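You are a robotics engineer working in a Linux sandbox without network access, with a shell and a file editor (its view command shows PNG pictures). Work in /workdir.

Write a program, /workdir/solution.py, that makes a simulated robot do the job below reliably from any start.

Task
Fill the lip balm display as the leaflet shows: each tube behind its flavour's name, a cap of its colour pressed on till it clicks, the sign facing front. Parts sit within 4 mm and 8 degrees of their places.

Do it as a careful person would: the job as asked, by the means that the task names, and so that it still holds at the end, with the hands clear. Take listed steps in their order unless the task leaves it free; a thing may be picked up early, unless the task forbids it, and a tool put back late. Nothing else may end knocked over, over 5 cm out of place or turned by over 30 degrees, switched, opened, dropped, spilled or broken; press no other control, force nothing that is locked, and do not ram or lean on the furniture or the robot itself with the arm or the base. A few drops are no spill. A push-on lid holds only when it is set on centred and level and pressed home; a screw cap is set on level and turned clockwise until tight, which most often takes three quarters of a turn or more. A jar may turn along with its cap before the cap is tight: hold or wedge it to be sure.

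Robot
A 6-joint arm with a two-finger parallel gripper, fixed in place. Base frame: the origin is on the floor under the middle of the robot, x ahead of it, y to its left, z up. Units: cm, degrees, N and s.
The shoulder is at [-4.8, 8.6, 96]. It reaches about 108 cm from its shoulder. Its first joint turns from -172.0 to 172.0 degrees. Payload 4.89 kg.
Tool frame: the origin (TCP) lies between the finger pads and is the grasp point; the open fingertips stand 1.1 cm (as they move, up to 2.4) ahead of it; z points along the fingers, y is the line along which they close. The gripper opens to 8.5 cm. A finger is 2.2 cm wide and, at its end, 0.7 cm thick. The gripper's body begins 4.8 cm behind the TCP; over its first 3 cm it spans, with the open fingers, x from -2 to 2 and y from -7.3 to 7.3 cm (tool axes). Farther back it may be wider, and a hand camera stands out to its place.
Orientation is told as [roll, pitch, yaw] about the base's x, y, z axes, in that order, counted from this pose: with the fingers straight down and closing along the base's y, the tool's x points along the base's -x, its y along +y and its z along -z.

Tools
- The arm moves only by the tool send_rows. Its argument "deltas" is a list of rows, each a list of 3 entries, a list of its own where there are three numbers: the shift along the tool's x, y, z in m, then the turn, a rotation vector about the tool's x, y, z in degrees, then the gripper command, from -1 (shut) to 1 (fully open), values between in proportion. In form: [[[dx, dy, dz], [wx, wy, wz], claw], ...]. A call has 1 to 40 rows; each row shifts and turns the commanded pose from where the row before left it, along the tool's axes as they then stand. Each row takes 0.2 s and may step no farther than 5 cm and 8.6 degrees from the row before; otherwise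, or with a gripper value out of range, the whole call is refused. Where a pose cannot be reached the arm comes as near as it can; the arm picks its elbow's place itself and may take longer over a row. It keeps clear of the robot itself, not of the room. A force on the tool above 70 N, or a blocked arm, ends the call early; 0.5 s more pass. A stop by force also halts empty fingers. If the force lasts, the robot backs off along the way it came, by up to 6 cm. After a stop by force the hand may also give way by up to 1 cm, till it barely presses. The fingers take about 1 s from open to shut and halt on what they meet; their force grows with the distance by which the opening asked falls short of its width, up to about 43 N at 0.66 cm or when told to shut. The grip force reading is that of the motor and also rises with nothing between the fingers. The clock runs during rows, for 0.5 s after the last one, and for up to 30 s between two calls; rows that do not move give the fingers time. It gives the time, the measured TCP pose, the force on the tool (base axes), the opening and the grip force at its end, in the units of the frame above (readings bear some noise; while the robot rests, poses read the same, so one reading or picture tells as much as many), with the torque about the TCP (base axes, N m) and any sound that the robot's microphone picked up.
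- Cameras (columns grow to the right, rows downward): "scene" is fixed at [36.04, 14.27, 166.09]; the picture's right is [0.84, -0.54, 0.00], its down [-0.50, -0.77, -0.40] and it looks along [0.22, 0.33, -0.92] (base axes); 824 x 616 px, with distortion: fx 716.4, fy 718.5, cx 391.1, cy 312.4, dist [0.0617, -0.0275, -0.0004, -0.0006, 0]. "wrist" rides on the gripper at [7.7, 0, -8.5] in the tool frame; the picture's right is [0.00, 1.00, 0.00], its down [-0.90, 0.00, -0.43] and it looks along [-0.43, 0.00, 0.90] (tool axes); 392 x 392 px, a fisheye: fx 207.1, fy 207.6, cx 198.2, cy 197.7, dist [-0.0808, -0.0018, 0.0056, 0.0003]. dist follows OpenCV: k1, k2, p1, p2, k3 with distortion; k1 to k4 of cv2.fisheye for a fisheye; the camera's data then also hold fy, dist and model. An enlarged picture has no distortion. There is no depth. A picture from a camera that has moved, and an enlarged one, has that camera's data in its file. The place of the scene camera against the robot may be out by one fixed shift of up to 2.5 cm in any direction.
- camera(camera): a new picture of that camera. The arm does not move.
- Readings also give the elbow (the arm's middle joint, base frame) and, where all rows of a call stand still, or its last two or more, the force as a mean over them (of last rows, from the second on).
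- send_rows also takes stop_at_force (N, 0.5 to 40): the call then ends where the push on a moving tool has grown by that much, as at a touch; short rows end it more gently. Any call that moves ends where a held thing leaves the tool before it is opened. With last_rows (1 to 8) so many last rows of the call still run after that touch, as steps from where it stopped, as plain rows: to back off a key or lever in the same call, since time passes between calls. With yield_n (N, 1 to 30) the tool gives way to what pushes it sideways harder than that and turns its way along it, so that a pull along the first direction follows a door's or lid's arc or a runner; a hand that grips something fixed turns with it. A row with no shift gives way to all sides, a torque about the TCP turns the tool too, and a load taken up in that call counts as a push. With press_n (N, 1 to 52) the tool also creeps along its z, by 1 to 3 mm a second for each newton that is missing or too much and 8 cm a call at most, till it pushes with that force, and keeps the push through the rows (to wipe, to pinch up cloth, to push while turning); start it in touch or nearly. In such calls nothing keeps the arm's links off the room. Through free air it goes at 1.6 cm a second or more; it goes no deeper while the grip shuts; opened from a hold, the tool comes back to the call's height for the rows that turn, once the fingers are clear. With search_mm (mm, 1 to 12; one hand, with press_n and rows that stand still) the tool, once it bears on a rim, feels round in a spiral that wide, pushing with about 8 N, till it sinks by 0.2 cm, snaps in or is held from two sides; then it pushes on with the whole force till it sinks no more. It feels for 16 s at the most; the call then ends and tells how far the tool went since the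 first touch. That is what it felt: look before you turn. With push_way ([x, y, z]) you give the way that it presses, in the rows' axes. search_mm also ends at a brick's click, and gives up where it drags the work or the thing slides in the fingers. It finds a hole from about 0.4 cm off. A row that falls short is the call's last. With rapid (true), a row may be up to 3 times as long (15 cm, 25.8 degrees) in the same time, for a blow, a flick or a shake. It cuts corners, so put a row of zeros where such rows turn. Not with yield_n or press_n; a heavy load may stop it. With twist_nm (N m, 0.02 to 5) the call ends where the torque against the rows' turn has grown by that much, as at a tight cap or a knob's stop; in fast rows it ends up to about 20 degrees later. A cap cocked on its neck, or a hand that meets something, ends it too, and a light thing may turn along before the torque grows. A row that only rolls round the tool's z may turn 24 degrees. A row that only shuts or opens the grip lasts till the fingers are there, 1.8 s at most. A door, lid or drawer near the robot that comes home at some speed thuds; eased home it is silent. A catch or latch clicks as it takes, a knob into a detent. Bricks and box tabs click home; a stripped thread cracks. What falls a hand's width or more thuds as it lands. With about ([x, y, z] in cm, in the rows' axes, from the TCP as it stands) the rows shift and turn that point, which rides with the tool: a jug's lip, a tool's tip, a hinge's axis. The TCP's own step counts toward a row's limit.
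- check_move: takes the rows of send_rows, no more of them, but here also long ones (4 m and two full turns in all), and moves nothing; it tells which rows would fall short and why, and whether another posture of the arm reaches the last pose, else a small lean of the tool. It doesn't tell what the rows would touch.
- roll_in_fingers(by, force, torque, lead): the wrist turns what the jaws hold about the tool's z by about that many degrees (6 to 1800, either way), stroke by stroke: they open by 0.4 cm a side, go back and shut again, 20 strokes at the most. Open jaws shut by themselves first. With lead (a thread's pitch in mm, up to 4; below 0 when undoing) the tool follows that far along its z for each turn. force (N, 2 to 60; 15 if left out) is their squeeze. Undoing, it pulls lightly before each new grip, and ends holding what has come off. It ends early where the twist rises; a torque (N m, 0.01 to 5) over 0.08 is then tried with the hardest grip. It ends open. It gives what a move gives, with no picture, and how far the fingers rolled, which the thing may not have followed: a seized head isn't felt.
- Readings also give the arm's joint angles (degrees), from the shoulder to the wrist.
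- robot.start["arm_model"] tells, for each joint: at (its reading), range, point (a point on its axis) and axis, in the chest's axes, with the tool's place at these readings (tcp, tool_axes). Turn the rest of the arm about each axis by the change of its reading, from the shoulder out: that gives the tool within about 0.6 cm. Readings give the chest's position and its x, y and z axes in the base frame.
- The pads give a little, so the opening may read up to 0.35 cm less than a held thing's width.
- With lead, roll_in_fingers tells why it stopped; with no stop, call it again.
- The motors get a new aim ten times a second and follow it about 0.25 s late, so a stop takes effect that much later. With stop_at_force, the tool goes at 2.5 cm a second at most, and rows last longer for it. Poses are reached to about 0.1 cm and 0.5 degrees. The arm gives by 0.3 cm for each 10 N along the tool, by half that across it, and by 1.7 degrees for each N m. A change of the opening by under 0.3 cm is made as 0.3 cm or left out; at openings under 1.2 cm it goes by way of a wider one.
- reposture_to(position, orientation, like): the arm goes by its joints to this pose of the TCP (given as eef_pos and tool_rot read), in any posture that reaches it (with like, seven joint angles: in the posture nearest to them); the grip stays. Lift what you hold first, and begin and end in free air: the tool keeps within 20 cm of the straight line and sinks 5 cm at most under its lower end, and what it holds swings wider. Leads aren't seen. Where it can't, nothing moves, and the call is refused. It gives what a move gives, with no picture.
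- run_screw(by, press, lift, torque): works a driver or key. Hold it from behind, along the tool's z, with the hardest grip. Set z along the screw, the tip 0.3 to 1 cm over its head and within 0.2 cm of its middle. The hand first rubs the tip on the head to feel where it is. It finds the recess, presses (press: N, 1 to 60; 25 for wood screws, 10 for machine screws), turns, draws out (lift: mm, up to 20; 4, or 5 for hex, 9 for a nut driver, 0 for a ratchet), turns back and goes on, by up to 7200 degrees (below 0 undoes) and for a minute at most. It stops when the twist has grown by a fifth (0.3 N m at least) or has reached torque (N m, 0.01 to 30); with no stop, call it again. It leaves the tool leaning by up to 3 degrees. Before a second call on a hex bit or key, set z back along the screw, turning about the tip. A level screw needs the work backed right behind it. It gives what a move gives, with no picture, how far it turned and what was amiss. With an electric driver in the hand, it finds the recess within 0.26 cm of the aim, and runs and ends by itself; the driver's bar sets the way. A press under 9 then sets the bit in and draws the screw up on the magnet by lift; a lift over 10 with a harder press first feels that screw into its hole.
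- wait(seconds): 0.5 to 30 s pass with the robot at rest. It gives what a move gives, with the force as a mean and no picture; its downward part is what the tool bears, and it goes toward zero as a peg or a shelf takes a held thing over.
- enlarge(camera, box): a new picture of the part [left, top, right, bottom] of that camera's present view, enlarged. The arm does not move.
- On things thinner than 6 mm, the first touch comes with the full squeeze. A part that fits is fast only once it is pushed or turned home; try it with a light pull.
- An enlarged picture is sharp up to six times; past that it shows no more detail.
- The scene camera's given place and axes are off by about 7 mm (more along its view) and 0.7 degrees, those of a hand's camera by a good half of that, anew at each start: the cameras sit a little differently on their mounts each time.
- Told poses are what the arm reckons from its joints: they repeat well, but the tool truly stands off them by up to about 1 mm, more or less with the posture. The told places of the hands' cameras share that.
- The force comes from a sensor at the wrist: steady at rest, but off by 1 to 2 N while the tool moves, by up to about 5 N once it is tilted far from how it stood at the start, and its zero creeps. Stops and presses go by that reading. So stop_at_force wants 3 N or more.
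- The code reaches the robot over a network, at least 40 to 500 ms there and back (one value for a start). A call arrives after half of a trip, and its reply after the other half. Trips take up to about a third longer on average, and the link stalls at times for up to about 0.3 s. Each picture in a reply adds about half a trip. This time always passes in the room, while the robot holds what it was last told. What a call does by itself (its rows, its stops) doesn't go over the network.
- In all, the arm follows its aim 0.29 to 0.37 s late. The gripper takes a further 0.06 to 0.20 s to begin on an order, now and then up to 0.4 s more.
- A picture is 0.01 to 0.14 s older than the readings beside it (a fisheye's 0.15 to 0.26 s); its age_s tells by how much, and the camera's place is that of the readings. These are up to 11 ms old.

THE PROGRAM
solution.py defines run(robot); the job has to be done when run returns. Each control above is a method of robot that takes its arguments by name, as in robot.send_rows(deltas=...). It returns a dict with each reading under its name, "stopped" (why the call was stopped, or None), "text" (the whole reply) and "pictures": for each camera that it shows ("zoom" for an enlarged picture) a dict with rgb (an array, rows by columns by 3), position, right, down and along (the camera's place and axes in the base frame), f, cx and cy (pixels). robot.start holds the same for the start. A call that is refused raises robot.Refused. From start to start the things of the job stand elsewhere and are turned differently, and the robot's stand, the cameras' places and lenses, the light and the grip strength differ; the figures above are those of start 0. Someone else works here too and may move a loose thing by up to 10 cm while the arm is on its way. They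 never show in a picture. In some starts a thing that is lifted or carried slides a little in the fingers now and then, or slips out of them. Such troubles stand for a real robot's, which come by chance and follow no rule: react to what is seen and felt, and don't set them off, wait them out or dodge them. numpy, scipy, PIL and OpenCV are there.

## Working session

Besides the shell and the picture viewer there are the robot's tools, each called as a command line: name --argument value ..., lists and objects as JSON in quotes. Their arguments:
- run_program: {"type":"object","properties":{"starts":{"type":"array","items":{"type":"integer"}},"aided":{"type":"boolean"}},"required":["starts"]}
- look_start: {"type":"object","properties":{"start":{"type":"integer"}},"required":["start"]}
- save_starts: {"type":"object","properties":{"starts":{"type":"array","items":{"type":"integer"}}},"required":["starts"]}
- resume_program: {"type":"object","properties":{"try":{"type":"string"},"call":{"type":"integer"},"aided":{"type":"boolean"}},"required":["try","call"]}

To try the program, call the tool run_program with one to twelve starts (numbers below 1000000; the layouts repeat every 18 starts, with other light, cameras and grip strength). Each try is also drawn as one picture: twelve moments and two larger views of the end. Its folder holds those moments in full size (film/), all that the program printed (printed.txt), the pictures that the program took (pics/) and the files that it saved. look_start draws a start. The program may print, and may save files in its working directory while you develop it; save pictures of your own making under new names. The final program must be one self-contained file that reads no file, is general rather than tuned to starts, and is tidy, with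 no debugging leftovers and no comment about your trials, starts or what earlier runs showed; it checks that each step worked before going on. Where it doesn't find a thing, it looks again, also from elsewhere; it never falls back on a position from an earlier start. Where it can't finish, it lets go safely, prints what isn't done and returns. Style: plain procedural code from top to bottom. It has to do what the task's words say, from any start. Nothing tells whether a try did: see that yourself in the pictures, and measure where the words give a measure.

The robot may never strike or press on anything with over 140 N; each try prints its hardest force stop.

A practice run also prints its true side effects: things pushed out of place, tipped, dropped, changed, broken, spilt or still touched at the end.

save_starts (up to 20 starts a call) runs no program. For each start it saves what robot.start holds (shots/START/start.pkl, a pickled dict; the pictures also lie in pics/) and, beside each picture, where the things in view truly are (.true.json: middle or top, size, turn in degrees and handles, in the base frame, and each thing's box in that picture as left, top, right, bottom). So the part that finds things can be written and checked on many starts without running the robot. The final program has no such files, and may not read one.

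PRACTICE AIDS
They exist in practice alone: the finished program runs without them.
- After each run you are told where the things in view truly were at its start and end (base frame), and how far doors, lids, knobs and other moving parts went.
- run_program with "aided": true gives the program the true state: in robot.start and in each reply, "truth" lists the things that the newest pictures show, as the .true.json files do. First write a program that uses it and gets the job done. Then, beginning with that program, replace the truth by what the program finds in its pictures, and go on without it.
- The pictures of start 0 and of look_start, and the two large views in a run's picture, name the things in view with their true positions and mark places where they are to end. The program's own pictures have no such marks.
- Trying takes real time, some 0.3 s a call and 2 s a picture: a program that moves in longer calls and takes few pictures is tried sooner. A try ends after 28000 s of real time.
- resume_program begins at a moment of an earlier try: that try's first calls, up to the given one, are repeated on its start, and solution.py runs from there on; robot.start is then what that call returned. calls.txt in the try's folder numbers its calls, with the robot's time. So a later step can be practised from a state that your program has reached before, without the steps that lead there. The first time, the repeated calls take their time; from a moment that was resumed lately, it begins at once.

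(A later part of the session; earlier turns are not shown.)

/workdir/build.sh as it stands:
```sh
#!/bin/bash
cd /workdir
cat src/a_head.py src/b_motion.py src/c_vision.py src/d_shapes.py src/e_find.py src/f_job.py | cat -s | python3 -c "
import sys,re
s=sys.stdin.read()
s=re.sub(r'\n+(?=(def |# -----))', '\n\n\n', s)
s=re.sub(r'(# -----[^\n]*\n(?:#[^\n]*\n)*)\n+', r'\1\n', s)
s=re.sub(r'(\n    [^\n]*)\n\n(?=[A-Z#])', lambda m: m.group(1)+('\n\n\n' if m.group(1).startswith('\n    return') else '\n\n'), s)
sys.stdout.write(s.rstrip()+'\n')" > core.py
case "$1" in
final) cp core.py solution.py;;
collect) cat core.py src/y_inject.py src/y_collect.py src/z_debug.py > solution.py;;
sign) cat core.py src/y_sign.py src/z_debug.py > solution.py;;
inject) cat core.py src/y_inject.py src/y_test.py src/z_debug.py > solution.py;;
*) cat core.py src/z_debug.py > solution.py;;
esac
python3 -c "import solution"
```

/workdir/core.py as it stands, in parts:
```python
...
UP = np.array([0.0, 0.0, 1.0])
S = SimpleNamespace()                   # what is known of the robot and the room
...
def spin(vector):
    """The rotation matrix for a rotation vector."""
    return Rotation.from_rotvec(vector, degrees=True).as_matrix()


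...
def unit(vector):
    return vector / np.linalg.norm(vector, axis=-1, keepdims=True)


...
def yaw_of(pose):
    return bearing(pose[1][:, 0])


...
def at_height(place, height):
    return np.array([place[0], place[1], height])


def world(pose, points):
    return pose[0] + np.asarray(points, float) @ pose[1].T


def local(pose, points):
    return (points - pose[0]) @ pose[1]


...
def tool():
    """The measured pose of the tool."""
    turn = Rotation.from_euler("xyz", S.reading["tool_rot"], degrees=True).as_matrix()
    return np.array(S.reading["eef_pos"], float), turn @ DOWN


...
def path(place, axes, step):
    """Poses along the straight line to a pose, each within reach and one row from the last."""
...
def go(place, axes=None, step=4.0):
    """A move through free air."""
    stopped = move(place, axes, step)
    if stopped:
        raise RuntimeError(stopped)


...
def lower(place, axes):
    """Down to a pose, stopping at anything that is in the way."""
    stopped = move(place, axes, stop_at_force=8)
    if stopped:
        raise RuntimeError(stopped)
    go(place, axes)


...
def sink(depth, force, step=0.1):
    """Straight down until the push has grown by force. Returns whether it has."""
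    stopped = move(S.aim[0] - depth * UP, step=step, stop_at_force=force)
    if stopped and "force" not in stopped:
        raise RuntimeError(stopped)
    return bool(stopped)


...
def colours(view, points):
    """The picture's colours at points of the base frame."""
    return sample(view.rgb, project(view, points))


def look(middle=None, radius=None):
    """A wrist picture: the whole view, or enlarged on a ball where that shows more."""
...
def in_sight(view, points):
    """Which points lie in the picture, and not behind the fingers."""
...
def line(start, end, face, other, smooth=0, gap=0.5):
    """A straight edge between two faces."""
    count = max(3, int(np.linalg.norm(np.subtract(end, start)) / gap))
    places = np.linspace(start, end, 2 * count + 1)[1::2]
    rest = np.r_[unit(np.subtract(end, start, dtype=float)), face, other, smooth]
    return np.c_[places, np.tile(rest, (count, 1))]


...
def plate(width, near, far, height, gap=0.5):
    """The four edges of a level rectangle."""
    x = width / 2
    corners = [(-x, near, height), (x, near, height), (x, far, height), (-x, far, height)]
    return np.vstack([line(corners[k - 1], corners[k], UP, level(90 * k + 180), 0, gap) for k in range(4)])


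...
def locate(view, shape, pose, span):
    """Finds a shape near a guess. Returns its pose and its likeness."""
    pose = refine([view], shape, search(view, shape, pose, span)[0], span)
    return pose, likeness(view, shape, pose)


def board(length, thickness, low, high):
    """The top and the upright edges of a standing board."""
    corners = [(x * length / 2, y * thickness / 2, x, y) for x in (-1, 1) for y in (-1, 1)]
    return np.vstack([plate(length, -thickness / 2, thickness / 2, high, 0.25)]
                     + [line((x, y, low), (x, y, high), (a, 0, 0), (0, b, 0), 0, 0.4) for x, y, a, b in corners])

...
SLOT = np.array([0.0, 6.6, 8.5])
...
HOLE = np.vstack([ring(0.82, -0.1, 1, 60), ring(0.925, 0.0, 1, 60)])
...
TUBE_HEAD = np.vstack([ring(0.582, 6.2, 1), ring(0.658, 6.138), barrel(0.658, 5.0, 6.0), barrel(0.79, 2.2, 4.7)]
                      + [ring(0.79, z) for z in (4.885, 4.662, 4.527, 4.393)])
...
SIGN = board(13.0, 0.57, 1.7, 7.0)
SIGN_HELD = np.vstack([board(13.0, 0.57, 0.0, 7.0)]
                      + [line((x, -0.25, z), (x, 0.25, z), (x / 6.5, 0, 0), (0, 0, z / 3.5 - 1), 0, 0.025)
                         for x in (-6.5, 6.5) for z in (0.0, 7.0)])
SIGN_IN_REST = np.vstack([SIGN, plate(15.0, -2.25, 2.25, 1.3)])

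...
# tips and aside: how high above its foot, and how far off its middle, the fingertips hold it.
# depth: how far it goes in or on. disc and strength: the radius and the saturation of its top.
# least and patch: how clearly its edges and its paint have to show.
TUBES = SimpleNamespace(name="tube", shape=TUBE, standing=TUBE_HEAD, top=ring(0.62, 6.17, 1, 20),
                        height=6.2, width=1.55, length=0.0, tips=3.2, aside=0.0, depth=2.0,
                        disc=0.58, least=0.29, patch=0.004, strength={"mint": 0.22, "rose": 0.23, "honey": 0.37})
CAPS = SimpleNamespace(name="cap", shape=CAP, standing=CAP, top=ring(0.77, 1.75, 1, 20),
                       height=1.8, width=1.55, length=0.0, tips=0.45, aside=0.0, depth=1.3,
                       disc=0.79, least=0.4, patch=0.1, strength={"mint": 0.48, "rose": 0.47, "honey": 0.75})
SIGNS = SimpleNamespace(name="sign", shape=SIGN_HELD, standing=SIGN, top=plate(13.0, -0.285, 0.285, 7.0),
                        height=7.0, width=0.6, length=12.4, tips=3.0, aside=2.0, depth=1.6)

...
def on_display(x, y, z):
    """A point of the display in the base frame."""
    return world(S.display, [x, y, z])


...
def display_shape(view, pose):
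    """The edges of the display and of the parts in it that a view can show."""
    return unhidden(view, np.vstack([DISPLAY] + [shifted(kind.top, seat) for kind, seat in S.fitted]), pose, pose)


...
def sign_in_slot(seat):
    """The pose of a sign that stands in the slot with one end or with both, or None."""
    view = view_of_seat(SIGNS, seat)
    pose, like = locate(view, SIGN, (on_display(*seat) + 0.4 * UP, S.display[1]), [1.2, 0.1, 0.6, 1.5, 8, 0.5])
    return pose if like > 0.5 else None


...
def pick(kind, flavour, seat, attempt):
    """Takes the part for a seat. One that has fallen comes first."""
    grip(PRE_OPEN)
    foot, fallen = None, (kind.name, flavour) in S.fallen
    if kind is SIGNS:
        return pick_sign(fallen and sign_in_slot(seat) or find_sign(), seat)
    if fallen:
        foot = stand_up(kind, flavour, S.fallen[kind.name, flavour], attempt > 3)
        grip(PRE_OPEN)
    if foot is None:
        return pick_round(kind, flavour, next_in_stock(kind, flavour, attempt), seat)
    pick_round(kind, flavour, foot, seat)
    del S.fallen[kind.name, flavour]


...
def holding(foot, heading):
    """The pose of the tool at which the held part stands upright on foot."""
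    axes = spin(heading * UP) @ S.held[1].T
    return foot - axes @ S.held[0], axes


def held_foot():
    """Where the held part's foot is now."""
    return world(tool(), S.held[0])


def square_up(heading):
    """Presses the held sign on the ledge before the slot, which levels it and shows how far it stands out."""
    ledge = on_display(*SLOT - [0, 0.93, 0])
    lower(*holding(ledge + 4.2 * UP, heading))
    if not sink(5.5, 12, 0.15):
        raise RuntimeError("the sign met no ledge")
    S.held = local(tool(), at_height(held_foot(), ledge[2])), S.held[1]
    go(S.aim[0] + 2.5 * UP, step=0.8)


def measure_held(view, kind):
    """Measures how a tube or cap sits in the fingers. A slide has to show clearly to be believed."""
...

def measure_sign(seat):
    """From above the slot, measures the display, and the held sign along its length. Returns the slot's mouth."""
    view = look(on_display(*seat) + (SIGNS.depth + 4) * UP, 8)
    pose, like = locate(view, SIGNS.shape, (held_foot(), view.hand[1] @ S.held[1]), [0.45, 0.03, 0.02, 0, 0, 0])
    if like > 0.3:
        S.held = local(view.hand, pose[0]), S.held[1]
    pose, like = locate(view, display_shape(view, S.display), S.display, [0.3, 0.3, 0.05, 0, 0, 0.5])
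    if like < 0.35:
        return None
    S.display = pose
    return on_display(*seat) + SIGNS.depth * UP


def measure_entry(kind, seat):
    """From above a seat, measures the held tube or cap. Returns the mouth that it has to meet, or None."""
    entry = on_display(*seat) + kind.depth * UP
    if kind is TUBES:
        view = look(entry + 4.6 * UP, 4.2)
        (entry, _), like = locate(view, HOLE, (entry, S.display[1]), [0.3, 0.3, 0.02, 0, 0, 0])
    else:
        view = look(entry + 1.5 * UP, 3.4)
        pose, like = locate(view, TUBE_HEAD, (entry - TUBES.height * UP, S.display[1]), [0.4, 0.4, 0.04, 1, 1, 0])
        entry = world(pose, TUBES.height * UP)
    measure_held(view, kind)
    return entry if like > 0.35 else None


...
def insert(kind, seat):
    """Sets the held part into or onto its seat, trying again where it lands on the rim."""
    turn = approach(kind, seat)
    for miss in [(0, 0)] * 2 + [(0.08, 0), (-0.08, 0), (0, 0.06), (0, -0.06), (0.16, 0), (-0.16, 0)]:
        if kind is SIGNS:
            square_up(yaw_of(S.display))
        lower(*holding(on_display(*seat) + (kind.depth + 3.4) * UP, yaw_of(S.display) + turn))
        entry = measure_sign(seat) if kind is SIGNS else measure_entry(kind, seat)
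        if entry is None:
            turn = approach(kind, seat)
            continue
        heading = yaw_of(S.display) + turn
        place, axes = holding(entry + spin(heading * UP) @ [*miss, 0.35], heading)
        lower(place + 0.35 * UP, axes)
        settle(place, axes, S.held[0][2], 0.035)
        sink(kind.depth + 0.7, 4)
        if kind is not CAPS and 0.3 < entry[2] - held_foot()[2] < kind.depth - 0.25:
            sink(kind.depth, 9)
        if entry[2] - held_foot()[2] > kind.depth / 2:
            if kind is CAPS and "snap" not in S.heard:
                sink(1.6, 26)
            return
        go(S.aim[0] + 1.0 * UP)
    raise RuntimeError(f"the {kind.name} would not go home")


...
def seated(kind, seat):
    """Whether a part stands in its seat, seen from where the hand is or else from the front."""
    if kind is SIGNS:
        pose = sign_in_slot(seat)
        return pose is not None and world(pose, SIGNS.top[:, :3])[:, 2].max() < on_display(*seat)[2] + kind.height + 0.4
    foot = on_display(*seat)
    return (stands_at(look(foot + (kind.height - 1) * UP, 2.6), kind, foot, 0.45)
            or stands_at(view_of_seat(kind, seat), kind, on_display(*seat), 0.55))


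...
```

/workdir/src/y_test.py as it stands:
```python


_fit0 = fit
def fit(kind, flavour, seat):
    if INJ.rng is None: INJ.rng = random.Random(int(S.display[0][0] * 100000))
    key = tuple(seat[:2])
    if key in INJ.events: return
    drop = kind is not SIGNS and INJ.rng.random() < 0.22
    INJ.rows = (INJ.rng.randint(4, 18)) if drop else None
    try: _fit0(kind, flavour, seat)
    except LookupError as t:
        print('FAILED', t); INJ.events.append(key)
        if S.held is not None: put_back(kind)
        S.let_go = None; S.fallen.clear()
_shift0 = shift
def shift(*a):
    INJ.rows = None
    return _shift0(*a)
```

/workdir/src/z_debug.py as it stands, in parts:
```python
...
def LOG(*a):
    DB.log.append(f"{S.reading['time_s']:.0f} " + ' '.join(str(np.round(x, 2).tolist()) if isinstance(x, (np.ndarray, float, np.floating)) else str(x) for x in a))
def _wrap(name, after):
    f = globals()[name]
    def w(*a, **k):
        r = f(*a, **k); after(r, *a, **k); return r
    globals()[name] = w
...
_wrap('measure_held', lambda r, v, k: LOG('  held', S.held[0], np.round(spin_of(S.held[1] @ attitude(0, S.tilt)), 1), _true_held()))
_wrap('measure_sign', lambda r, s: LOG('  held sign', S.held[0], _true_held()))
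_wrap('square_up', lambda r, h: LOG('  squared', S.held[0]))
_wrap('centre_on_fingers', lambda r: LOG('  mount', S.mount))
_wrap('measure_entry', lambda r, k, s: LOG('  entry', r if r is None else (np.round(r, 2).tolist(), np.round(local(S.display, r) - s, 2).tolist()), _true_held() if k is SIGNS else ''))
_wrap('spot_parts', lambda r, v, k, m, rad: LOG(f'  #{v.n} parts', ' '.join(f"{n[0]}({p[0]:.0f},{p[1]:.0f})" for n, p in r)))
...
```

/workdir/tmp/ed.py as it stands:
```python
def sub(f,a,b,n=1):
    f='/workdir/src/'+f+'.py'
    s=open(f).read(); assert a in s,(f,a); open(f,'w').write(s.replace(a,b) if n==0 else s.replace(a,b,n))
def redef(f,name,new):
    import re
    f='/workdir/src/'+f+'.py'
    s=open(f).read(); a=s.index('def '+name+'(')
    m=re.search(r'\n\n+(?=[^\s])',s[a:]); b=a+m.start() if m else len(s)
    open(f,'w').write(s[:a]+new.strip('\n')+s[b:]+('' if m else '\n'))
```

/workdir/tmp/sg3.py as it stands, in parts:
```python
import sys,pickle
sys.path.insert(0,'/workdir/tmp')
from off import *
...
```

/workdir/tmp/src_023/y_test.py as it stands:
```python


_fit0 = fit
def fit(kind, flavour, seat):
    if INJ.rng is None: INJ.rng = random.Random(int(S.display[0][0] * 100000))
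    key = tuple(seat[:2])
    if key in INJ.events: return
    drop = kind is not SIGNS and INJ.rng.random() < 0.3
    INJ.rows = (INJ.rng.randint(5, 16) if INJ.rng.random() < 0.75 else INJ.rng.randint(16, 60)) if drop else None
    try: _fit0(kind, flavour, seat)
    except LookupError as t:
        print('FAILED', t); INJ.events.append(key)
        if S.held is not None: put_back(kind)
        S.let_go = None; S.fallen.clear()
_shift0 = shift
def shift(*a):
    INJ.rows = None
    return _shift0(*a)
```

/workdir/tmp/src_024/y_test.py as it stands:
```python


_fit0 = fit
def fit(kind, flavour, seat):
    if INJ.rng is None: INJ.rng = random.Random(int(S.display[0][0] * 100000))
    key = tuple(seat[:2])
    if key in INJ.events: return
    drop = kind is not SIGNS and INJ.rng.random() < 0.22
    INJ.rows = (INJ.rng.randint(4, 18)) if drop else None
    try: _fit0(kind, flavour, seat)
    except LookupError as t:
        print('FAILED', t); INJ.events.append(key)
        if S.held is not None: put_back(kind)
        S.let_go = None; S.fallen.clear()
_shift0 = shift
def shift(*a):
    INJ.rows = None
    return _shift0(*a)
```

```bash
cd /workdir && cat > tmp/e1.py <<'EOF'
import sys; sys.path.insert(0,'/workdir/tmp')
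from ed import *
redef('f_job','square_up','''
def square_up():
    """Presses the held sign on the ledge before the slot, which levels it and shows how far it stands out."""
    ledge = on_display(*SLOT - [0, 0.93, 0])
    lower(*holding(ledge + 4.2 * UP, yaw_of(S.display)))
    if not sink(5.5, 12, 0.15):
        raise RuntimeError("the sign met no ledge")
    S.held = local(tool(), at_height(held_foot(), ledge[2])), S.held[1]
    go(S.aim[0] + 2.5 * UP, step=0.8)
''')
redef('f_job','measure_sign','''
def measure_sign():
    """Levels the held sign and measures its end against the dark slot. Returns the slot's mouth, or None."""
    square_up()
    way = unit(at_height(S.aim[1][:, 0], 0))
    lower(*holding(on_display(*SLOT) + 3.4 * UP - way, yaw_of(S.display)))
    view = look(held_foot() + 2 * way, 8)
    ends = held_foot() + np.outer(np.arange(5.0, 8.0, 0.02), way)
    ends = ends[in_sight(view, ends)]
    slope = ndimage.gaussian_filter1d(np.log(colours(view, ends).mean(1) + 8), 4, order=1)
    if slope.min() < -0.03:
        S.held = local(view.hand, ends[slope.argmin()] - 6.52 * way), S.held[1]
    pose, like = locate(view, display_shape(view, S.display), S.display, [0.3, 0.3, 0.05, 0, 0, 0.5])
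    if like < 0.35:
        return None
    S.display = pose
    return on_display(*SLOT)
''')
redef('f_job','measure_entry','''
def measure_entry(kind, seat, turn):
    """From above a seat, measures the held tube or cap. Returns the mouth that it has to meet, or None."""
    entry = on_display(*seat) + kind.depth * UP
    lower(*holding(entry + 3.4 * UP, yaw_of(S.display) + turn))
    if kind is TUBES:
        view = look(entry + 4.6 * UP, 4.2)
        (entry, _), like = locate(view, HOLE, (entry, S.display[1]), [0.3, 0.3, 0.02, 0, 0, 0])
    else:
        view = look(entry + 1.5 * UP, 3.4)
        pose, like = locate(view, TUBE_HEAD, (entry - TUBES.height * UP, S.display[1]), [0.4, 0.4, 0.04, 1, 1, 0])
        entry = world(pose, TUBES.height * UP)
    measure_held(view, kind)
    return entry if like > 0.35 else None
''')
sub('f_job','''        if kind is SIGNS:
            square_up(yaw_of(S.display))
        lower(*holding(on_display(*seat) + (kind.depth + 3.4) * UP, yaw_of(S.display) + turn))
        entry = measure_sign(seat) if kind is SIGNS else measure_entry(kind, seat)
''','''        entry = measure_sign() if kind is SIGNS else measure_entry(kind, seat, turn)
''')
sub('f_job','if entry[2] - held_foot()[2] > kind.depth / 2:','if entry[2] - held_foot()[2] > kind.sunk:')
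sub('d_shapes','''SIGN_HELD = np.vstack([board(13.0, 0.57, 0.0, 7.0)]
                      + [line((x, -0.25, z), (x, 0.25, z), (x / 6.5, 0, 0), (0, 0, z / 3.5 - 1), 0, 0.025)
                         for x in (-6.5, 6.5) for z in (0.0, 7.0)])
''','')
sub('d_shapes','# depth: how far it goes in or on. disc and strength: the radius and the saturation of its top.',
 '# depth and sunk: how far it goes in or on, and how far shows that it has found its way.\n# disc and strength: the radius and the saturation of its top.')
sub('d_shapes','tips=3.2, aside=0.0, depth=2.0,','tips=3.2, aside=0.0, depth=2.0, sunk=1.0,')
sub('d_shapes','tips=0.45, aside=0.0, depth=1.3,','tips=0.45, aside=0.0, depth=1.3, sunk=0.65,')
sub('d_shapes','''SIGNS = SimpleNamespace(name="sign", shape=SIGN_HELD, standing=SIGN, top=plate(13.0, -0.285, 0.285, 7.0),
                        height=7.0, width=0.6, length=12.4, tips=3.0, aside=2.0, depth=1.6)''',
'''SIGNS = SimpleNamespace(name="sign", top=plate(13.0, -0.285, 0.285, 7.0),
                        height=7.0, width=0.6, length=12.4, tips=3.0, aside=2.0, depth=1.6, sunk=1.25)''')
sub('z_debug',"_wrap('measure_sign', lambda r, s:","_wrap('measure_sign', lambda r:")
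sub('z_debug',"_wrap('square_up', lambda r, h:","_wrap('square_up', lambda r:")
sub('z_debug',"_wrap('measure_entry', lambda r, k, s:","_wrap('measure_entry', lambda r, k, s, t:")
EOF
python3 tmp/e1.py
cat > src/y_sign.py <<'EOF'


# ======== practice only: the first step alone, with faults on purpose
_steps0 = leaflet_steps
def leaflet_steps(flavours):
    return _steps0(flavours)[:1]
MODE = SimpleNamespace(n=0, k=None)
def _turned(deg):
    R, c = spin([0, deg, 0]), np.array([0, 0, 1.0])
    S.held = c + R @ (S.held[0] - c), R @ S.held[1]
    LOG('  FAULT turn', deg)
_take0 = take
def take(kind, *a):
    _take0(kind, *a)
    if MODE.k is None:
        MODE.k = int(abs(S.display[0][0]) * 100000) % 2
        _turned(7 if MODE.k else -7)
_ms0 = measure_sign
def measure_sign():
    r = _ms0()
    MODE.n += 1
    if MODE.n == 1:
        LOG('  FAULT', 0.6); S.held = S.held[0] + S.held[1] @ [0.6, 0, 0], S.held[1]
    if MODE.n == 2:
        _turned(-7 if MODE.k else 7)
    return r
EOF
grep -n "SIGNS.shape\|SIGNS.standing\|SIGN_HELD" src/*.py; ./build.sh sign; awk 'length>118' core.py; grep -n "def board" -A6 src/d_shapes.py | head; grep -n "board(" src/*.py
```

```text
        return pose is not None and world(pose, SIGNS.top[:, :3])[:, 2].max() < on_display(*seat)[2] + kind.height + 0.4
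1:def board(length, thickness, low, high):
2-    """The top and the upright edges of a standing board."""
3-    corners = [(x * length / 2, y * thickness / 2, x, y) for x in (-1, 1) for y in (-1, 1)]
4-    return np.vstack([plate(length, -thickness / 2, thickness / 2, high, 0.25)]
5-                     + [line((x, y, low), (x, y, high), (a, 0, 0), (0, b, 0), 0, 0.4) for x, y, a, b in corners])
6-
7-
src/d_shapes.py:1:def board(length, thickness, low, high):
src/d_shapes.py:24:SIGN = board(13.0, 0.57, 1.7, 7.0)
```

run_program --starts '[9008,9003,9004,410]' --aided true

```text
start 9008: the program ran to its end; ended at 148 s after 81 calls; force stops 0; side effects: none; picture: runs/028_start9008/film.png
truly, at the start (base frame, cm): lip balm display middle [72.0, 39.3, 78.2], turned -102.0 degrees; mint lip balm middle [64.7, 59.3, 77.6], turned -78.0 degrees; mint lip balm middle [61.2, 53.8, 77.6], turned -28.0 degrees; mint lip balm middle [68.2, 64.8, 77.6], turned 22.0 degrees; rose lip balm middle [59.2, 62.8, 77.6], turned -78.0 degrees; rose lip balm middle [65.7, 54.8, 77.6], turned -28.0 degrees; rose lip balm middle [69.2, 60.3, 77.6], turned 22.0 degrees; honey lip balm middle [60.2, 58.3, 77.6], turned -78.0 degrees; honey lip balm middle [63.7, 63.8, 77.6], turned -28.0 degrees; honey lip balm middle [70.2, 55.8, 77.6], turned 22.0 degrees; display sign middle [84.9, 16.9, 78.0], turned -118.0 degrees; green cap middle [64.5, 14.5, 75.3], turned -80.0 degrees; green cap middle [67.1, 23.4, 75.3], turned -80.0 degrees; green cap middle [71.9, 20.0, 75.3], turned -80.0 degrees; pink cap middle [63.7, 18.6, 75.3], turned -80.0 degrees; pink cap middle [71.1, 24.1, 75.3], turned -80.0 degrees
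truly, at the end (base frame, cm): lip balm display middle [72.0, 39.3, 78.2], turned -102.0 degrees; mint lip balm middle [64.7, 59.3, 77.6], turned -78.0 degrees; mint lip balm middle [61.2, 53.8, 77.6], turned -28.0 degrees; mint lip balm middle [68.2, 64.8, 77.6], turned 22.0 degrees; rose lip balm middle [59.2, 62.8, 77.6], turned -78.0 degrees; rose lip balm middle [65.7, 54.8, 77.6], turned -28.0 degrees; rose lip balm middle [69.2, 60.3, 77.6], turned 22.0 degrees; honey lip balm middle [60.2, 58.3, 77.6], turned -78.0 degrees; honey lip balm middle [63.7, 63.8, 77.6], turned -28.0 degrees; honey lip balm middle [70.2, 55.8, 77.6], turned 22.0 degrees; display sign middle [78.4, 37.8, 84.4], turned -102.0 degrees; green cap middle [64.5, 14.5, 75.3], turned -80.0 degrees; green cap middle [67.1, 23.4, 75.3], turned -80.0 degrees; green cap middle [71.9, 20.0, 75.3], turned -80.0 degrees; pink cap middle [63.7, 18.6, 75.3], turned -80.0 degrees; pink cap middle [71.1, 24.1, 75.3], turned -80.0 degrees
real 75 cpu 8

start 9003: the program ran to its end; ended at 193 s after 91 calls; force stops 0; side effects: none; picture: runs/028_start9003/film.png
truly, at the start (base frame, cm): lip balm display middle [62.2, 34.7, 78.2], turned 174.0 degrees; mint lip balm middle [43.2, 48.2, 77.6], turned -89.0 degrees; mint lip balm middle [38.7, 43.5, 77.6], turned -39.0 degrees; mint lip balm middle [47.7, 52.9, 77.6], turned 11.0 degrees; rose lip balm middle [38.5, 52.7, 77.6], turned -89.0 degrees; rose lip balm middle [43.3, 43.6, 77.6], turned -39.0 degrees; rose lip balm middle [47.8, 48.3, 77.6], turned 11.0 degrees; honey lip balm middle [38.6, 48.1, 77.6], turned -89.0 degrees; honey lip balm middle [43.1, 52.8, 77.6], turned -39.0 degrees; honey lip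 balm middle [47.9, 43.7, 77.6], turned 11.0 degrees; display sign middle [64.8, 13.5, 78.0], turned -113.0 degrees; green cap middle [39.2, 12.2, 75.3], turned -103.0 degrees; green cap middle [45.0, 19.3, 75.3], turned -103.0 degrees; green cap middle [48.1, 14.4, 75.3], turned -103.0 degrees; pink cap middle [40.1, 16.2, 75.3], turned -103.0 degrees; pink cap middle [49.1, 18.4, 75.3], turned -103.0 degrees
truly, at the end (base frame, cm): lip balm display middle [62.2, 34.7, 78.2], turned 174.0 degrees; mint lip balm middle [43.2, 48.2, 77.6], turned -89.0 degrees; mint lip balm middle [38.7, 43.5, 77.6], turned -39.0 degrees; mint lip balm middle [47.7, 52.9, 77.6], turned 11.0 degrees; rose lip balm middle [38.5, 52.7, 77.6], turned -89.0 degrees; rose lip balm middle [43.3, 43.6, 77.6], turned -39.0 degrees; rose lip balm middle [47.8, 48.3, 77.6], turned 11.0 degrees; honey lip balm middle [38.6, 48.1, 77.6], turned -89.0 degrees; honey lip balm middle [43.1, 52.8, 77.6], turned -39.0 degrees; honey lip balm middle [47.9, 43.7, 77.6], turned 11.0 degrees; display sign middle [61.6, 28.1, 84.4], turned 174.0 degrees; green cap middle [39.2, 12.2, 75.3], turned -103.0 degrees; green cap middle [45.0, 19.3, 75.3], turned -103.0 degrees; green cap middle [48.1, 14.4, 75.3], turned -103.0 degrees; pink cap middle [40.1, 16.2, 75.3], turned -103.0 degrees; pink cap middle [49.1, 18.4, 75.3], turned -103.0 degrees
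real 91 cpu 9

start 9004: the program ran to its end; ended at 180 s after 89 calls; force stops 0; side effects: none; picture: runs/028_start9004/film.png
truly, at the start (base frame, cm): lip balm display middle [76.1, 49.5, 78.2], turned -83.0 degrees; mint lip balm middle [67.3, 67.5, 77.6], turned -92.0 degrees; mint lip balm middle [62.6, 63.1, 77.6], turned -42.0 degrees; mint lip balm middle [72.1, 72.0, 77.6], turned 8.0 degrees; rose lip balm middle [62.9, 72.3, 77.6], turned -92.0 degrees; rose lip balm middle [67.2, 62.9, 77.6], turned -42.0 degrees; rose lip balm middle [71.9, 67.4, 77.6], turned 8.0 degrees; honey lip balm middle [62.7, 67.7, 77.6], turned -92.0 degrees; honey lip balm middle [67.5, 72.1, 77.6], turned -42.0 degrees; honey lip balm middle [71.8, 62.8, 77.6], turned 8.0 degrees; display sign middle [77.9, 30.4, 78.0], turned -106.0 degrees; green cap middle [54.6, 24.9, 75.3], turned -82.0 degrees; green cap middle [57.6, 33.7, 75.3], turned -82.0 degrees; green cap middle [62.2, 30.1, 75.3], turned -82.0 degrees; pink cap middle [54.0, 29.0, 75.3], turned -82.0 degrees; pink cap middle [61.7, 34.2, 75.3], turned -82.0 degrees
truly, at the end (base frame, cm): lip balm display middle [76.1, 49.5, 78.2], turned -83.0 degrees; mint lip balm middle [67.3, 67.5, 77.6], turned -92.0 degrees; mint lip balm middle [62.6, 63.1, 77.6], turned -42.0 degrees; mint lip balm middle [72.1, 72.0, 77.6], turned 8.0 degrees; rose lip balm middle [62.9, 72.3, 77.6], turned -92.0 degrees; rose lip balm middle [67.2, 62.9, 77.6], turned -42.0 degrees; rose lip balm middle [71.9, 67.4, 77.6], turned 8.0 degrees; honey lip balm middle [62.7, 67.7, 77.6], turned -92.0 degrees; honey lip balm middle [67.5, 72.1, 77.6], turned -42.0 degrees; honey lip balm middle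 [71.8, 62.8, 77.6], turned 8.0 degrees; display sign middle [82.7, 50.1, 84.4], turned -84.0 degrees; green cap middle [54.6, 24.9, 75.3], turned -82.0 degrees; green cap middle [57.6, 33.7, 75.3], turned -82.0 degrees; green cap middle [62.2, 30.1, 75.3], turned -82.0 degrees; pink cap middle [54.0, 29.0, 75.3], turned -82.0 degrees; pink cap middle [61.7, 34.2, 75.3], turned -82.0 degrees
real 89 cpu 9

start 410: the program ran to its end; ended at 172 s after 82 calls; force stops 0; side effects: none; picture: runs/028_start410/film.png
truly, at the start (base frame, cm): lip balm display middle [76.9, 34.7, 78.2], turned 78.0 degrees; mint lip balm middle [59.9, 54.9, 77.6], turned -111.0 degrees; mint lip balm middle [54.0, 52.2, 77.6], turned -61.0 degrees; mint lip balm middle [65.8, 57.6, 77.6], turned -11.0 degrees; rose lip balm middle [57.2, 60.8, 77.6], turned -111.0 degrees; rose lip balm middle [58.3, 50.6, 77.6], turned -61.0 degrees; rose lip balm middle [64.2, 53.3, 77.6], turned -11.0 degrees; honey lip balm middle [55.6, 56.5, 77.6], turned -111.0 degrees; honey lip balm middle [61.5, 59.2, 77.6], turned -61.0 degrees; honey lip balm middle [62.6, 49.0, 77.6], turned -11.0 degrees; display sign middle [80.1, 15.4, 78.0], turned -109.0 degrees; green cap middle [55.2, 9.9, 75.3], turned -85.0 degrees; green cap middle [58.6, 18.4, 75.3], turned -85.0 degrees; green cap middle [63.1, 14.7, 75.3], turned -85.0 degrees; pink cap middle [54.8, 14.0, 75.3], turned -85.0 degrees; pink cap middle [62.7, 18.8, 75.3], turned -85.0 degrees
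truly, at the end (base frame, cm): lip balm display middle [76.9, 34.7, 78.2], turned 78.0 degrees; mint lip balm middle [59.9, 54.9, 77.6], turned -111.0 degrees; mint lip balm middle [54.0, 52.2, 77.6], turned -61.0 degrees; mint lip balm middle [65.8, 57.6, 77.6], turned -11.0 degrees; rose lip balm middle [57.2, 60.8, 77.6], turned -111.0 degrees; rose lip balm middle [58.3, 50.6, 77.6], turned -61.0 degrees; rose lip balm middle [64.2, 53.3, 77.6], turned -11.0 degrees; honey lip balm middle [55.6, 56.5, 77.6], turned -111.0 degrees; honey lip balm middle [61.5, 59.2, 77.6], turned -61.0 degrees; honey lip balm middle [62.6, 49.0, 77.6], turned -11.0 degrees; display sign middle [70.4, 36.1, 84.4], turned 79.0 degrees; green cap middle [55.2, 9.9, 75.3], turned -85.0 degrees; green cap middle [58.6, 18.4, 75.3], turned -85.0 degrees; green cap middle [63.1, 14.7, 75.3], turned -85.0 degrees; pink cap middle [54.8, 14.0, 75.3], turned -85.0 degrees; pink cap middle [62.7, 18.8, 75.3], turned -85.0 degrees
real 83 cpu 9
```

```bash
cd /workdir && for s in 9008 9003 9004 410; do echo == $s; grep "held sign\|FAULT\|sink\|squared\|PRINT\|secure\|sign_in_slot" runs/028_start$s/log.txt | head -24 | cut -c1-150 | sed 's/ F \[.*//'; done
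```

```text
== 9008
47   sink 5.99 8 False z 79.65 foot 
52   FAULT turn 7
67   sink 5.5 12 True z 87.81 foot [77.65, 38.06, 82.41]
69   squared [-1.4, -0.0, 5.68]
71   FAULT 0.6
71   held sign [-0.91, 0.0, 5.61] [('display sign', [-2.0, 0.1, 2.0], 1)]
83   sink 2.3 4 True z 87.65 foot [78.53, 37.86, 82.21]
95   sink 5.5 12 True z 87.8 foot [77.62, 37.97, 82.33]
97   squared [-0.91, 0.0, 5.61]
99   FAULT turn -7
99   held sign [-2.06, 0.01, 5.47] [('display sign', [-2.0, 0.1, 2.0], 1)]
107   sink 2.3 4 True z 87.33 foot [78.53, 37.84, 81.88]
109   sink 1.6 9 True z 87.25 foot [78.55, 37.88, 81.8]
122   sink 5.5 12 True z 87.71 foot [77.64, 38.03, 82.26]
124   squared [-2.06, 0.01, 5.34]
126   held sign [-1.84, 0.01, 5.34] [('display sign', [-2.0, 0.1, 1.8], 1)]
138   sink 2.3 4 True z 86.09 foot [78.51, 37.75, 80.77]
145   #18 sign_in_slot SIGN like 0.8 at [78.7, 37.72, 80.63] d [0.05, 0.27, -0.48] rot [1.2, 0.1, 0.0]
145   secure True 
== 9003
60   sink 6.0 8 False z 79.82 foot 
65   FAULT turn -7
83   sink 5.5 12 True z 87.7 foot [61.87, 29.0, 82.35]
85   squared [-2.51, 0.0, 4.87]
88   FAULT 0.6
88   held sign [-1.71, -0.0, 4.97] [('display sign', [-1.8, 0.1, 1.5], 1)]
98   sink 2.3 4 True z 87.61 foot [61.66, 28.03, 82.47]
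110   sink 5.5 12 True z 87.7 foot [61.74, 28.89, 82.55]
112   squared [-1.72, -0.0, 5.02]
116   FAULT turn 7
116   held sign [-1.84, 0.0, 5.19] [('display sign', [-1.9, -0.0, 1.5], 0)]
140   sink 2.3 4 True z 86.62 foot [61.6, 28.05, 81.43]
142   sink 1.6 9 True z 86.62 foot [61.6, 28.05, 81.43]
155   sink 5.5 12 True z 87.56 foot [61.9, 29.0, 82.37]
157   squared [-1.84, 0.0, 5.02]
160   held sign [-1.98, 0.0, 5.02] [('display sign', [-2.0, 0.1, 1.5], 0)]
180   sink 2.3 4 True z 85.96 foot [61.6, 28.06, 80.94]
188   #18 sign_in_slot SIGN like 0.83 at [61.54, 27.82, 80.9] d [0.01, 0.21, -0.39] rot [1.3, -0.2, 0.0]
188   secure True 
== 9004
56   sink 5.99 8 False z 80.05 foot 
62   FAULT turn 7
79   sink 5.5 12 True z 87.9 foot [81.7, 50.36, 82.39]
81   squared [-0.81, -0.0, 5.88]
84   FAULT 0.6
84   held sign [-0.4, -0.0, 5.75] [('display sign', [-1.8, -0.0, 2.5], 0)]
94   sink 2.3 4 True z 87.69 foot [82.67, 50.33, 82.31]
108   sink 5.5 12 True z 87.84 foot [81.77, 50.39, 82.45]
110   squared [-0.44, -0.0, 5.63]
113   FAULT turn -7
113   held sign [-1.55, -0.0, 5.64] [('display sign', [-1.8, 0.0, 2.5], 0)]
131   sink 2.3 4 True z 87.39 foot [82.69, 50.27, 82.1]
134   sink 1.6 9 True z 87.36 foot [82.68, 50.29, 82.07]
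147   sink 5.5 12 True z 87.82 foot [81.89, 50.12, 82.55]
149   squared [-1.56, -0.0, 5.58]
152   held sign [-1.39, -0.0, 5.55] [('display sign', [-1.8, -0.0, 2.2], 1)]
168   sink 2.3 4 True z 86.19 foot [82.7, 50.32, 80.98]
176   #18 sign_in_slot SIGN like 0.79 at [82.95, 50.19, 80.89] d [0.13, 0.23, -0.44] rot [1.2, -0.3, -0.3]
176   secure True 
== 410
58   sink 5.96 8 False z 79.74 foot 
64   FAULT turn 7
83   sink 5.5 12 True z 87.96 foot [71.54, 35.77, 82.66]
85   squared [-1.45, 0.0, 5.67]
88   FAULT 0.6
88   held sign [-2.42, -0.01, 5.79] [('display sign', [-2.0, 0.1, 1.8], 4)]
97   sink 2.3 4 True z 87.95 foot [70.43, 35.98, 82.49]
110   sink 5.5 12 True z 87.66 foot [71.44, 35.84, 82.18]
112   squared [-2.46, -0.01, 5.46]
115   FAULT turn -7
115   held sign [-2.18, -0.01, 5.13] [('display sign', [-2.1, 0.0, 1.8], 1)]
126   sink 2.3 4 True z 87.14 foot [70.51, 35.96, 82.0]
129   sink 1.6 9 True z 87.09 foot [70.52, 35.99, 81.95]
142   sink 5.5 12 True z 87.52 foot [71.44, 35.71, 82.42]
144   squared [-2.18, -0.01, 4.98]
147   held sign [-1.98, -0.01, 4.98] [('display sign', [-2.0, 0.0, 1.6], 1)]
160   sink 2.3 4 True z 86.02 foot [70.49, 36.08, 81.03]
167   #18 sign_in_slot SIGN like 0.77 at [70.29, 36.09, 80.79] d [0.11, 0.21, -0.45] rot [1.0, -0.3, 0.0]
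167   secure True 
```

```bash
cd /workdir && cat > src/y_sign.py <<'EOF'


# ======== practice only: the first step alone, with faults on purpose
_steps0 = leaflet_steps
def leaflet_steps(flavours):
    return _steps0(flavours)[:1]
MODE = SimpleNamespace(n=0, k=None)
def _turned(deg):
    R, c = spin([0, deg, 0]), np.array([0, 0, 1.0])
    S.held = c + R @ (S.held[0] - c), R @ S.held[1]
    LOG('  FAULT turn', deg)
_ms0 = measure_sign
def measure_sign():
    r = _ms0()
    MODE.n += 1
    SIGNS.sunk = 1.25
    if MODE.n == 1:
        k = 1 if int(abs(S.display[0][0]) * 100000) % 2 else -1
        _turned(7 * k); SIGNS.sunk = 0.3
        S.held = S.held[0] + [0.6 * k, 0, 0], S.held[1]
    return r
EOF
python3 - <<'EOF'
import sys; sys.path.insert(0,'/workdir/tmp')
from ed import *
sub('f_job','''        pose = sign_in_slot(seat)
        return pose is not None and world(pose, SIGNS.top[:, :3])[:, 2].max() < on_display(*seat)[2] + kind.height + 0.4
''','''        pose, top = sign_in_slot(seat), on_display(*seat)[2] + kind.height
        return pose is not None and world(pose, kind.top[:, :3])[:, 2].max() < top + 0.4
''')
EOF
./build.sh sign; awk 'length>118' core.py
```

```text
(no output)
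```

run_program --starts '[9008,9003,9004]' --aided true

```text
start 9008: the program ran to its end; ended at 145 s after 96 calls; force stops 0; side effects: balm sign is still touched; picture: runs/029_start9008/film.png
truly, at the start (base frame, cm): lip balm display middle [72.0, 39.3, 78.2], turned -102.0 degrees; mint lip balm middle [64.7, 59.3, 77.6], turned -78.0 degrees; mint lip balm middle [61.2, 53.8, 77.6], turned -28.0 degrees; mint lip balm middle [68.2, 64.8, 77.6], turned 22.0 degrees; rose lip balm middle [59.2, 62.8, 77.6], turned -78.0 degrees; rose lip balm middle [65.7, 54.8, 77.6], turned -28.0 degrees; rose lip balm middle [69.2, 60.3, 77.6], turned 22.0 degrees; honey lip balm middle [60.2, 58.3, 77.6], turned -78.0 degrees; honey lip balm middle [63.7, 63.8, 77.6], turned -28.0 degrees; honey lip balm middle [70.2, 55.8, 77.6], turned 22.0 degrees; display sign middle [84.9, 16.9, 78.0], turned -118.0 degrees; green cap middle [64.5, 14.5, 75.3], turned -80.0 degrees; green cap middle [67.1, 23.4, 75.3], turned -80.0 degrees; green cap middle [71.9, 20.0, 75.3], turned -80.0 degrees; pink cap middle [63.7, 18.6, 75.3], turned -80.0 degrees; pink cap middle [71.1, 24.1, 75.3], turned -80.0 degrees
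truly, at the end (base frame, cm): lip balm display middle [72.6, 38.6, 78.2], turned -93.0 degrees; mint lip balm middle [64.7, 59.3, 77.6], turned -78.0 degrees; mint lip balm middle [61.2, 53.8, 77.6], turned -28.0 degrees; mint lip balm middle [68.2, 64.8, 77.6], turned 22.0 degrees; rose lip balm middle [59.2, 62.8, 77.6], turned -78.0 degrees; rose lip balm middle [65.7, 54.8, 77.6], turned -28.0 degrees; rose lip balm middle [69.2, 60.3, 77.6], turned 22.0 degrees; honey lip balm middle [60.2, 58.3, 77.6], turned -78.0 degrees; honey lip balm middle [63.7, 63.8, 77.6], turned -28.0 degrees; honey lip balm middle [70.2, 55.8, 77.6], turned 22.0 degrees; display sign middle [66.9, 40.7, 95.2], turned 174.0 degrees; green cap middle [64.5, 14.5, 75.3], turned -80.0 degrees; green cap middle [67.1, 23.4, 75.3], turned -80.0 degrees; green cap middle [71.9, 20.0, 75.3], turned -80.0 degrees; pink cap middle [63.7, 18.6, 75.3], turned -80.0 degrees; pink cap middle [71.1, 24.1, 75.3], turned -80.0 degrees
Trying again: the sign met no ledge.
Trying again: stopped in row 1: the force on the tool changed by as much as was asked; the commanded pose now lies on the row's line, as far along as the tool got.
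Trying again: stopped in row 1: the force on the tool changed by as much as was asked; the commanded pose now lies on the row's line, as far along as the tool got.
Trying again: stopped in row 1: the force on the tool changed by as much as was asked; the commanded pose now lies on the row's line, as far along as the tool got.
Trying again: stopped in row 1: the force on the tool changed by as much as was asked; the commanded pose now lies on the row's line, as far along as the tool got.
Trying again: stopped in row 1: the force on the tool changed by as much as was asked; the commanded pose now lies on the row's line, as far along as the tool got.
Trying again: stopped in row 1: the force on the tool changed by as much as was asked; the commanded pose now lies on the row's line, as far along as the tool got.
Trying again: stopped in row 1: the force on the tool changed by as much as was asked; the commanded pose now lies on the row's line, as far along as the tool got.
Trying again: stopped in row 1: the force on the tool changed by as much as was asked; the commanded pose now lies on the row's line, as far along as the tool got.
Trying again: stopped in row 1: the force on the tool changed by as much as was asked; the commanded pose now lies on the row's line, as far along as the tool got.
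Stopped: the display sign could not be seated. Not done: display sign at [0.  6.6]
The hand could not be taken clear: stopped in row 2: the force on the tool changed by as much as was asked; the commanded pose now lies on the row's line, as far along as the tool got.
real 85 cpu 10

start 9003: the program ran to its end; ended at 208 s after 101 calls; force stops 0; side effects: none; picture: runs/029_start9003/film.png
truly, at the start (base frame, cm): lip balm display middle [62.2, 34.7, 78.2], turned 174.0 degrees; mint lip balm middle [43.2, 48.2, 77.6], turned -89.0 degrees; mint lip balm middle [38.7, 43.5, 77.6], turned -39.0 degrees; mint lip balm middle [47.7, 52.9, 77.6], turned 11.0 degrees; rose lip balm middle [38.5, 52.7, 77.6], turned -89.0 degrees; rose lip balm middle [43.3, 43.6, 77.6], turned -39.0 degrees; rose lip balm middle [47.8, 48.3, 77.6], turned 11.0 degrees; honey lip balm middle [38.6, 48.1, 77.6], turned -89.0 degrees; honey lip balm middle [43.1, 52.8, 77.6], turned -39.0 degrees; honey lip balm middle [47.9, 43.7, 77.6], turned 11.0 degrees; display sign middle [64.8, 13.5, 78.0], turned -113.0 degrees; green cap middle [39.2, 12.2, 75.3], turned -103.0 degrees; green cap middle [45.0, 19.3, 75.3], turned -103.0 degrees; green cap middle [48.1, 14.4, 75.3], turned -103.0 degrees; pink cap middle [40.1, 16.2, 75.3], turned -103.0 degrees; pink cap middle [49.1, 18.4, 75.3], turned -103.0 degrees
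truly, at the end (base frame, cm): lip balm display middle [62.2, 34.7, 78.2], turned 174.0 degrees; mint lip balm middle [43.2, 48.2, 77.6], turned -89.0 degrees; mint lip balm middle [38.7, 43.5, 77.6], turned -39.0 degrees; mint lip balm middle [47.7, 52.9, 77.6], turned 11.0 degrees; rose lip balm middle [38.5, 52.7, 77.6], turned -89.0 degrees; rose lip balm middle [43.3, 43.6, 77.6], turned -39.0 degrees; rose lip balm middle [47.8, 48.3, 77.6], turned 11.0 degrees; honey lip balm middle [38.6, 48.1, 77.6], turned -89.0 degrees; honey lip balm middle [43.1, 52.8, 77.6], turned -39.0 degrees; honey lip balm middle [47.9, 43.7, 77.6], turned 11.0 degrees; display sign middle [61.6, 28.1, 84.4], turned 175.0 degrees; green cap middle [39.2, 12.2, 75.3], turned -103.0 degrees; green cap middle [45.0, 19.3, 75.3], turned -103.0 degrees; green cap middle [48.1, 14.4, 75.3], turned -103.0 degrees; pink cap middle [40.1, 16.2, 75.3], turned -103.0 degrees; pink cap middle [49.1, 18.4, 75.3], turned -103.0 degrees
real 93 cpu 10

start 9004: the program ran to its end; ended at 192 s after 100 calls; force stops 0; side effects: none; picture: runs/029_start9004/film.png
truly, at the start (base frame, cm): lip balm display middle [76.1, 49.5, 78.2], turned -83.0 degrees; mint lip balm middle [67.3, 67.5, 77.6], turned -92.0 degrees; mint lip balm middle [62.6, 63.1, 77.6], turned -42.0 degrees; mint lip balm middle [72.1, 72.0, 77.6], turned 8.0 degrees; rose lip balm middle [62.9, 72.3, 77.6], turned -92.0 degrees; rose lip balm middle [67.2, 62.9, 77.6], turned -42.0 degrees; rose lip balm middle [71.9, 67.4, 77.6], turned 8.0 degrees; honey lip balm middle [62.7, 67.7, 77.6], turned -92.0 degrees; honey lip balm middle [67.5, 72.1, 77.6], turned -42.0 degrees; honey lip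 balm middle [71.8, 62.8, 77.6], turned 8.0 degrees; display sign middle [77.9, 30.4, 78.0], turned -106.0 degrees; green cap middle [54.6, 24.9, 75.3], turned -82.0 degrees; green cap middle [57.6, 33.7, 75.3], turned -82.0 degrees; green cap middle [62.2, 30.1, 75.3], turned -82.0 degrees; pink cap middle [54.0, 29.0, 75.3], turned -82.0 degrees; pink cap middle [61.7, 34.2, 75.3], turned -82.0 degrees
truly, at the end (base frame, cm): lip balm display middle [76.1, 49.5, 78.2], turned -83.0 degrees; mint lip balm middle [67.3, 67.5, 77.6], turned -92.0 degrees; mint lip balm middle [62.6, 63.1, 77.6], turned -42.0 degrees; mint lip balm middle [72.1, 72.0, 77.6], turned 8.0 degrees; rose lip balm middle [62.9, 72.3, 77.6], turned -92.0 degrees; rose lip balm middle [67.2, 62.9, 77.6], turned -42.0 degrees; rose lip balm middle [71.9, 67.4, 77.6], turned 8.0 degrees; honey lip balm middle [62.7, 67.7, 77.6], turned -92.0 degrees; honey lip balm middle [67.5, 72.1, 77.6], turned -42.0 degrees; honey lip balm middle [71.8, 62.8, 77.6], turned 8.0 degrees; display sign middle [82.7, 50.1, 84.4], turned -83.0 degrees; green cap middle [54.6, 24.9, 75.3], turned -82.0 degrees; green cap middle [57.6, 33.7, 75.3], turned -82.0 degrees; green cap middle [62.2, 30.1, 75.3], turned -82.0 degrees; pink cap middle [54.0, 29.0, 75.3], turned -82.0 degrees; pink cap middle [61.7, 34.2, 75.3], turned -82.0 degrees
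real 90 cpu 9
```

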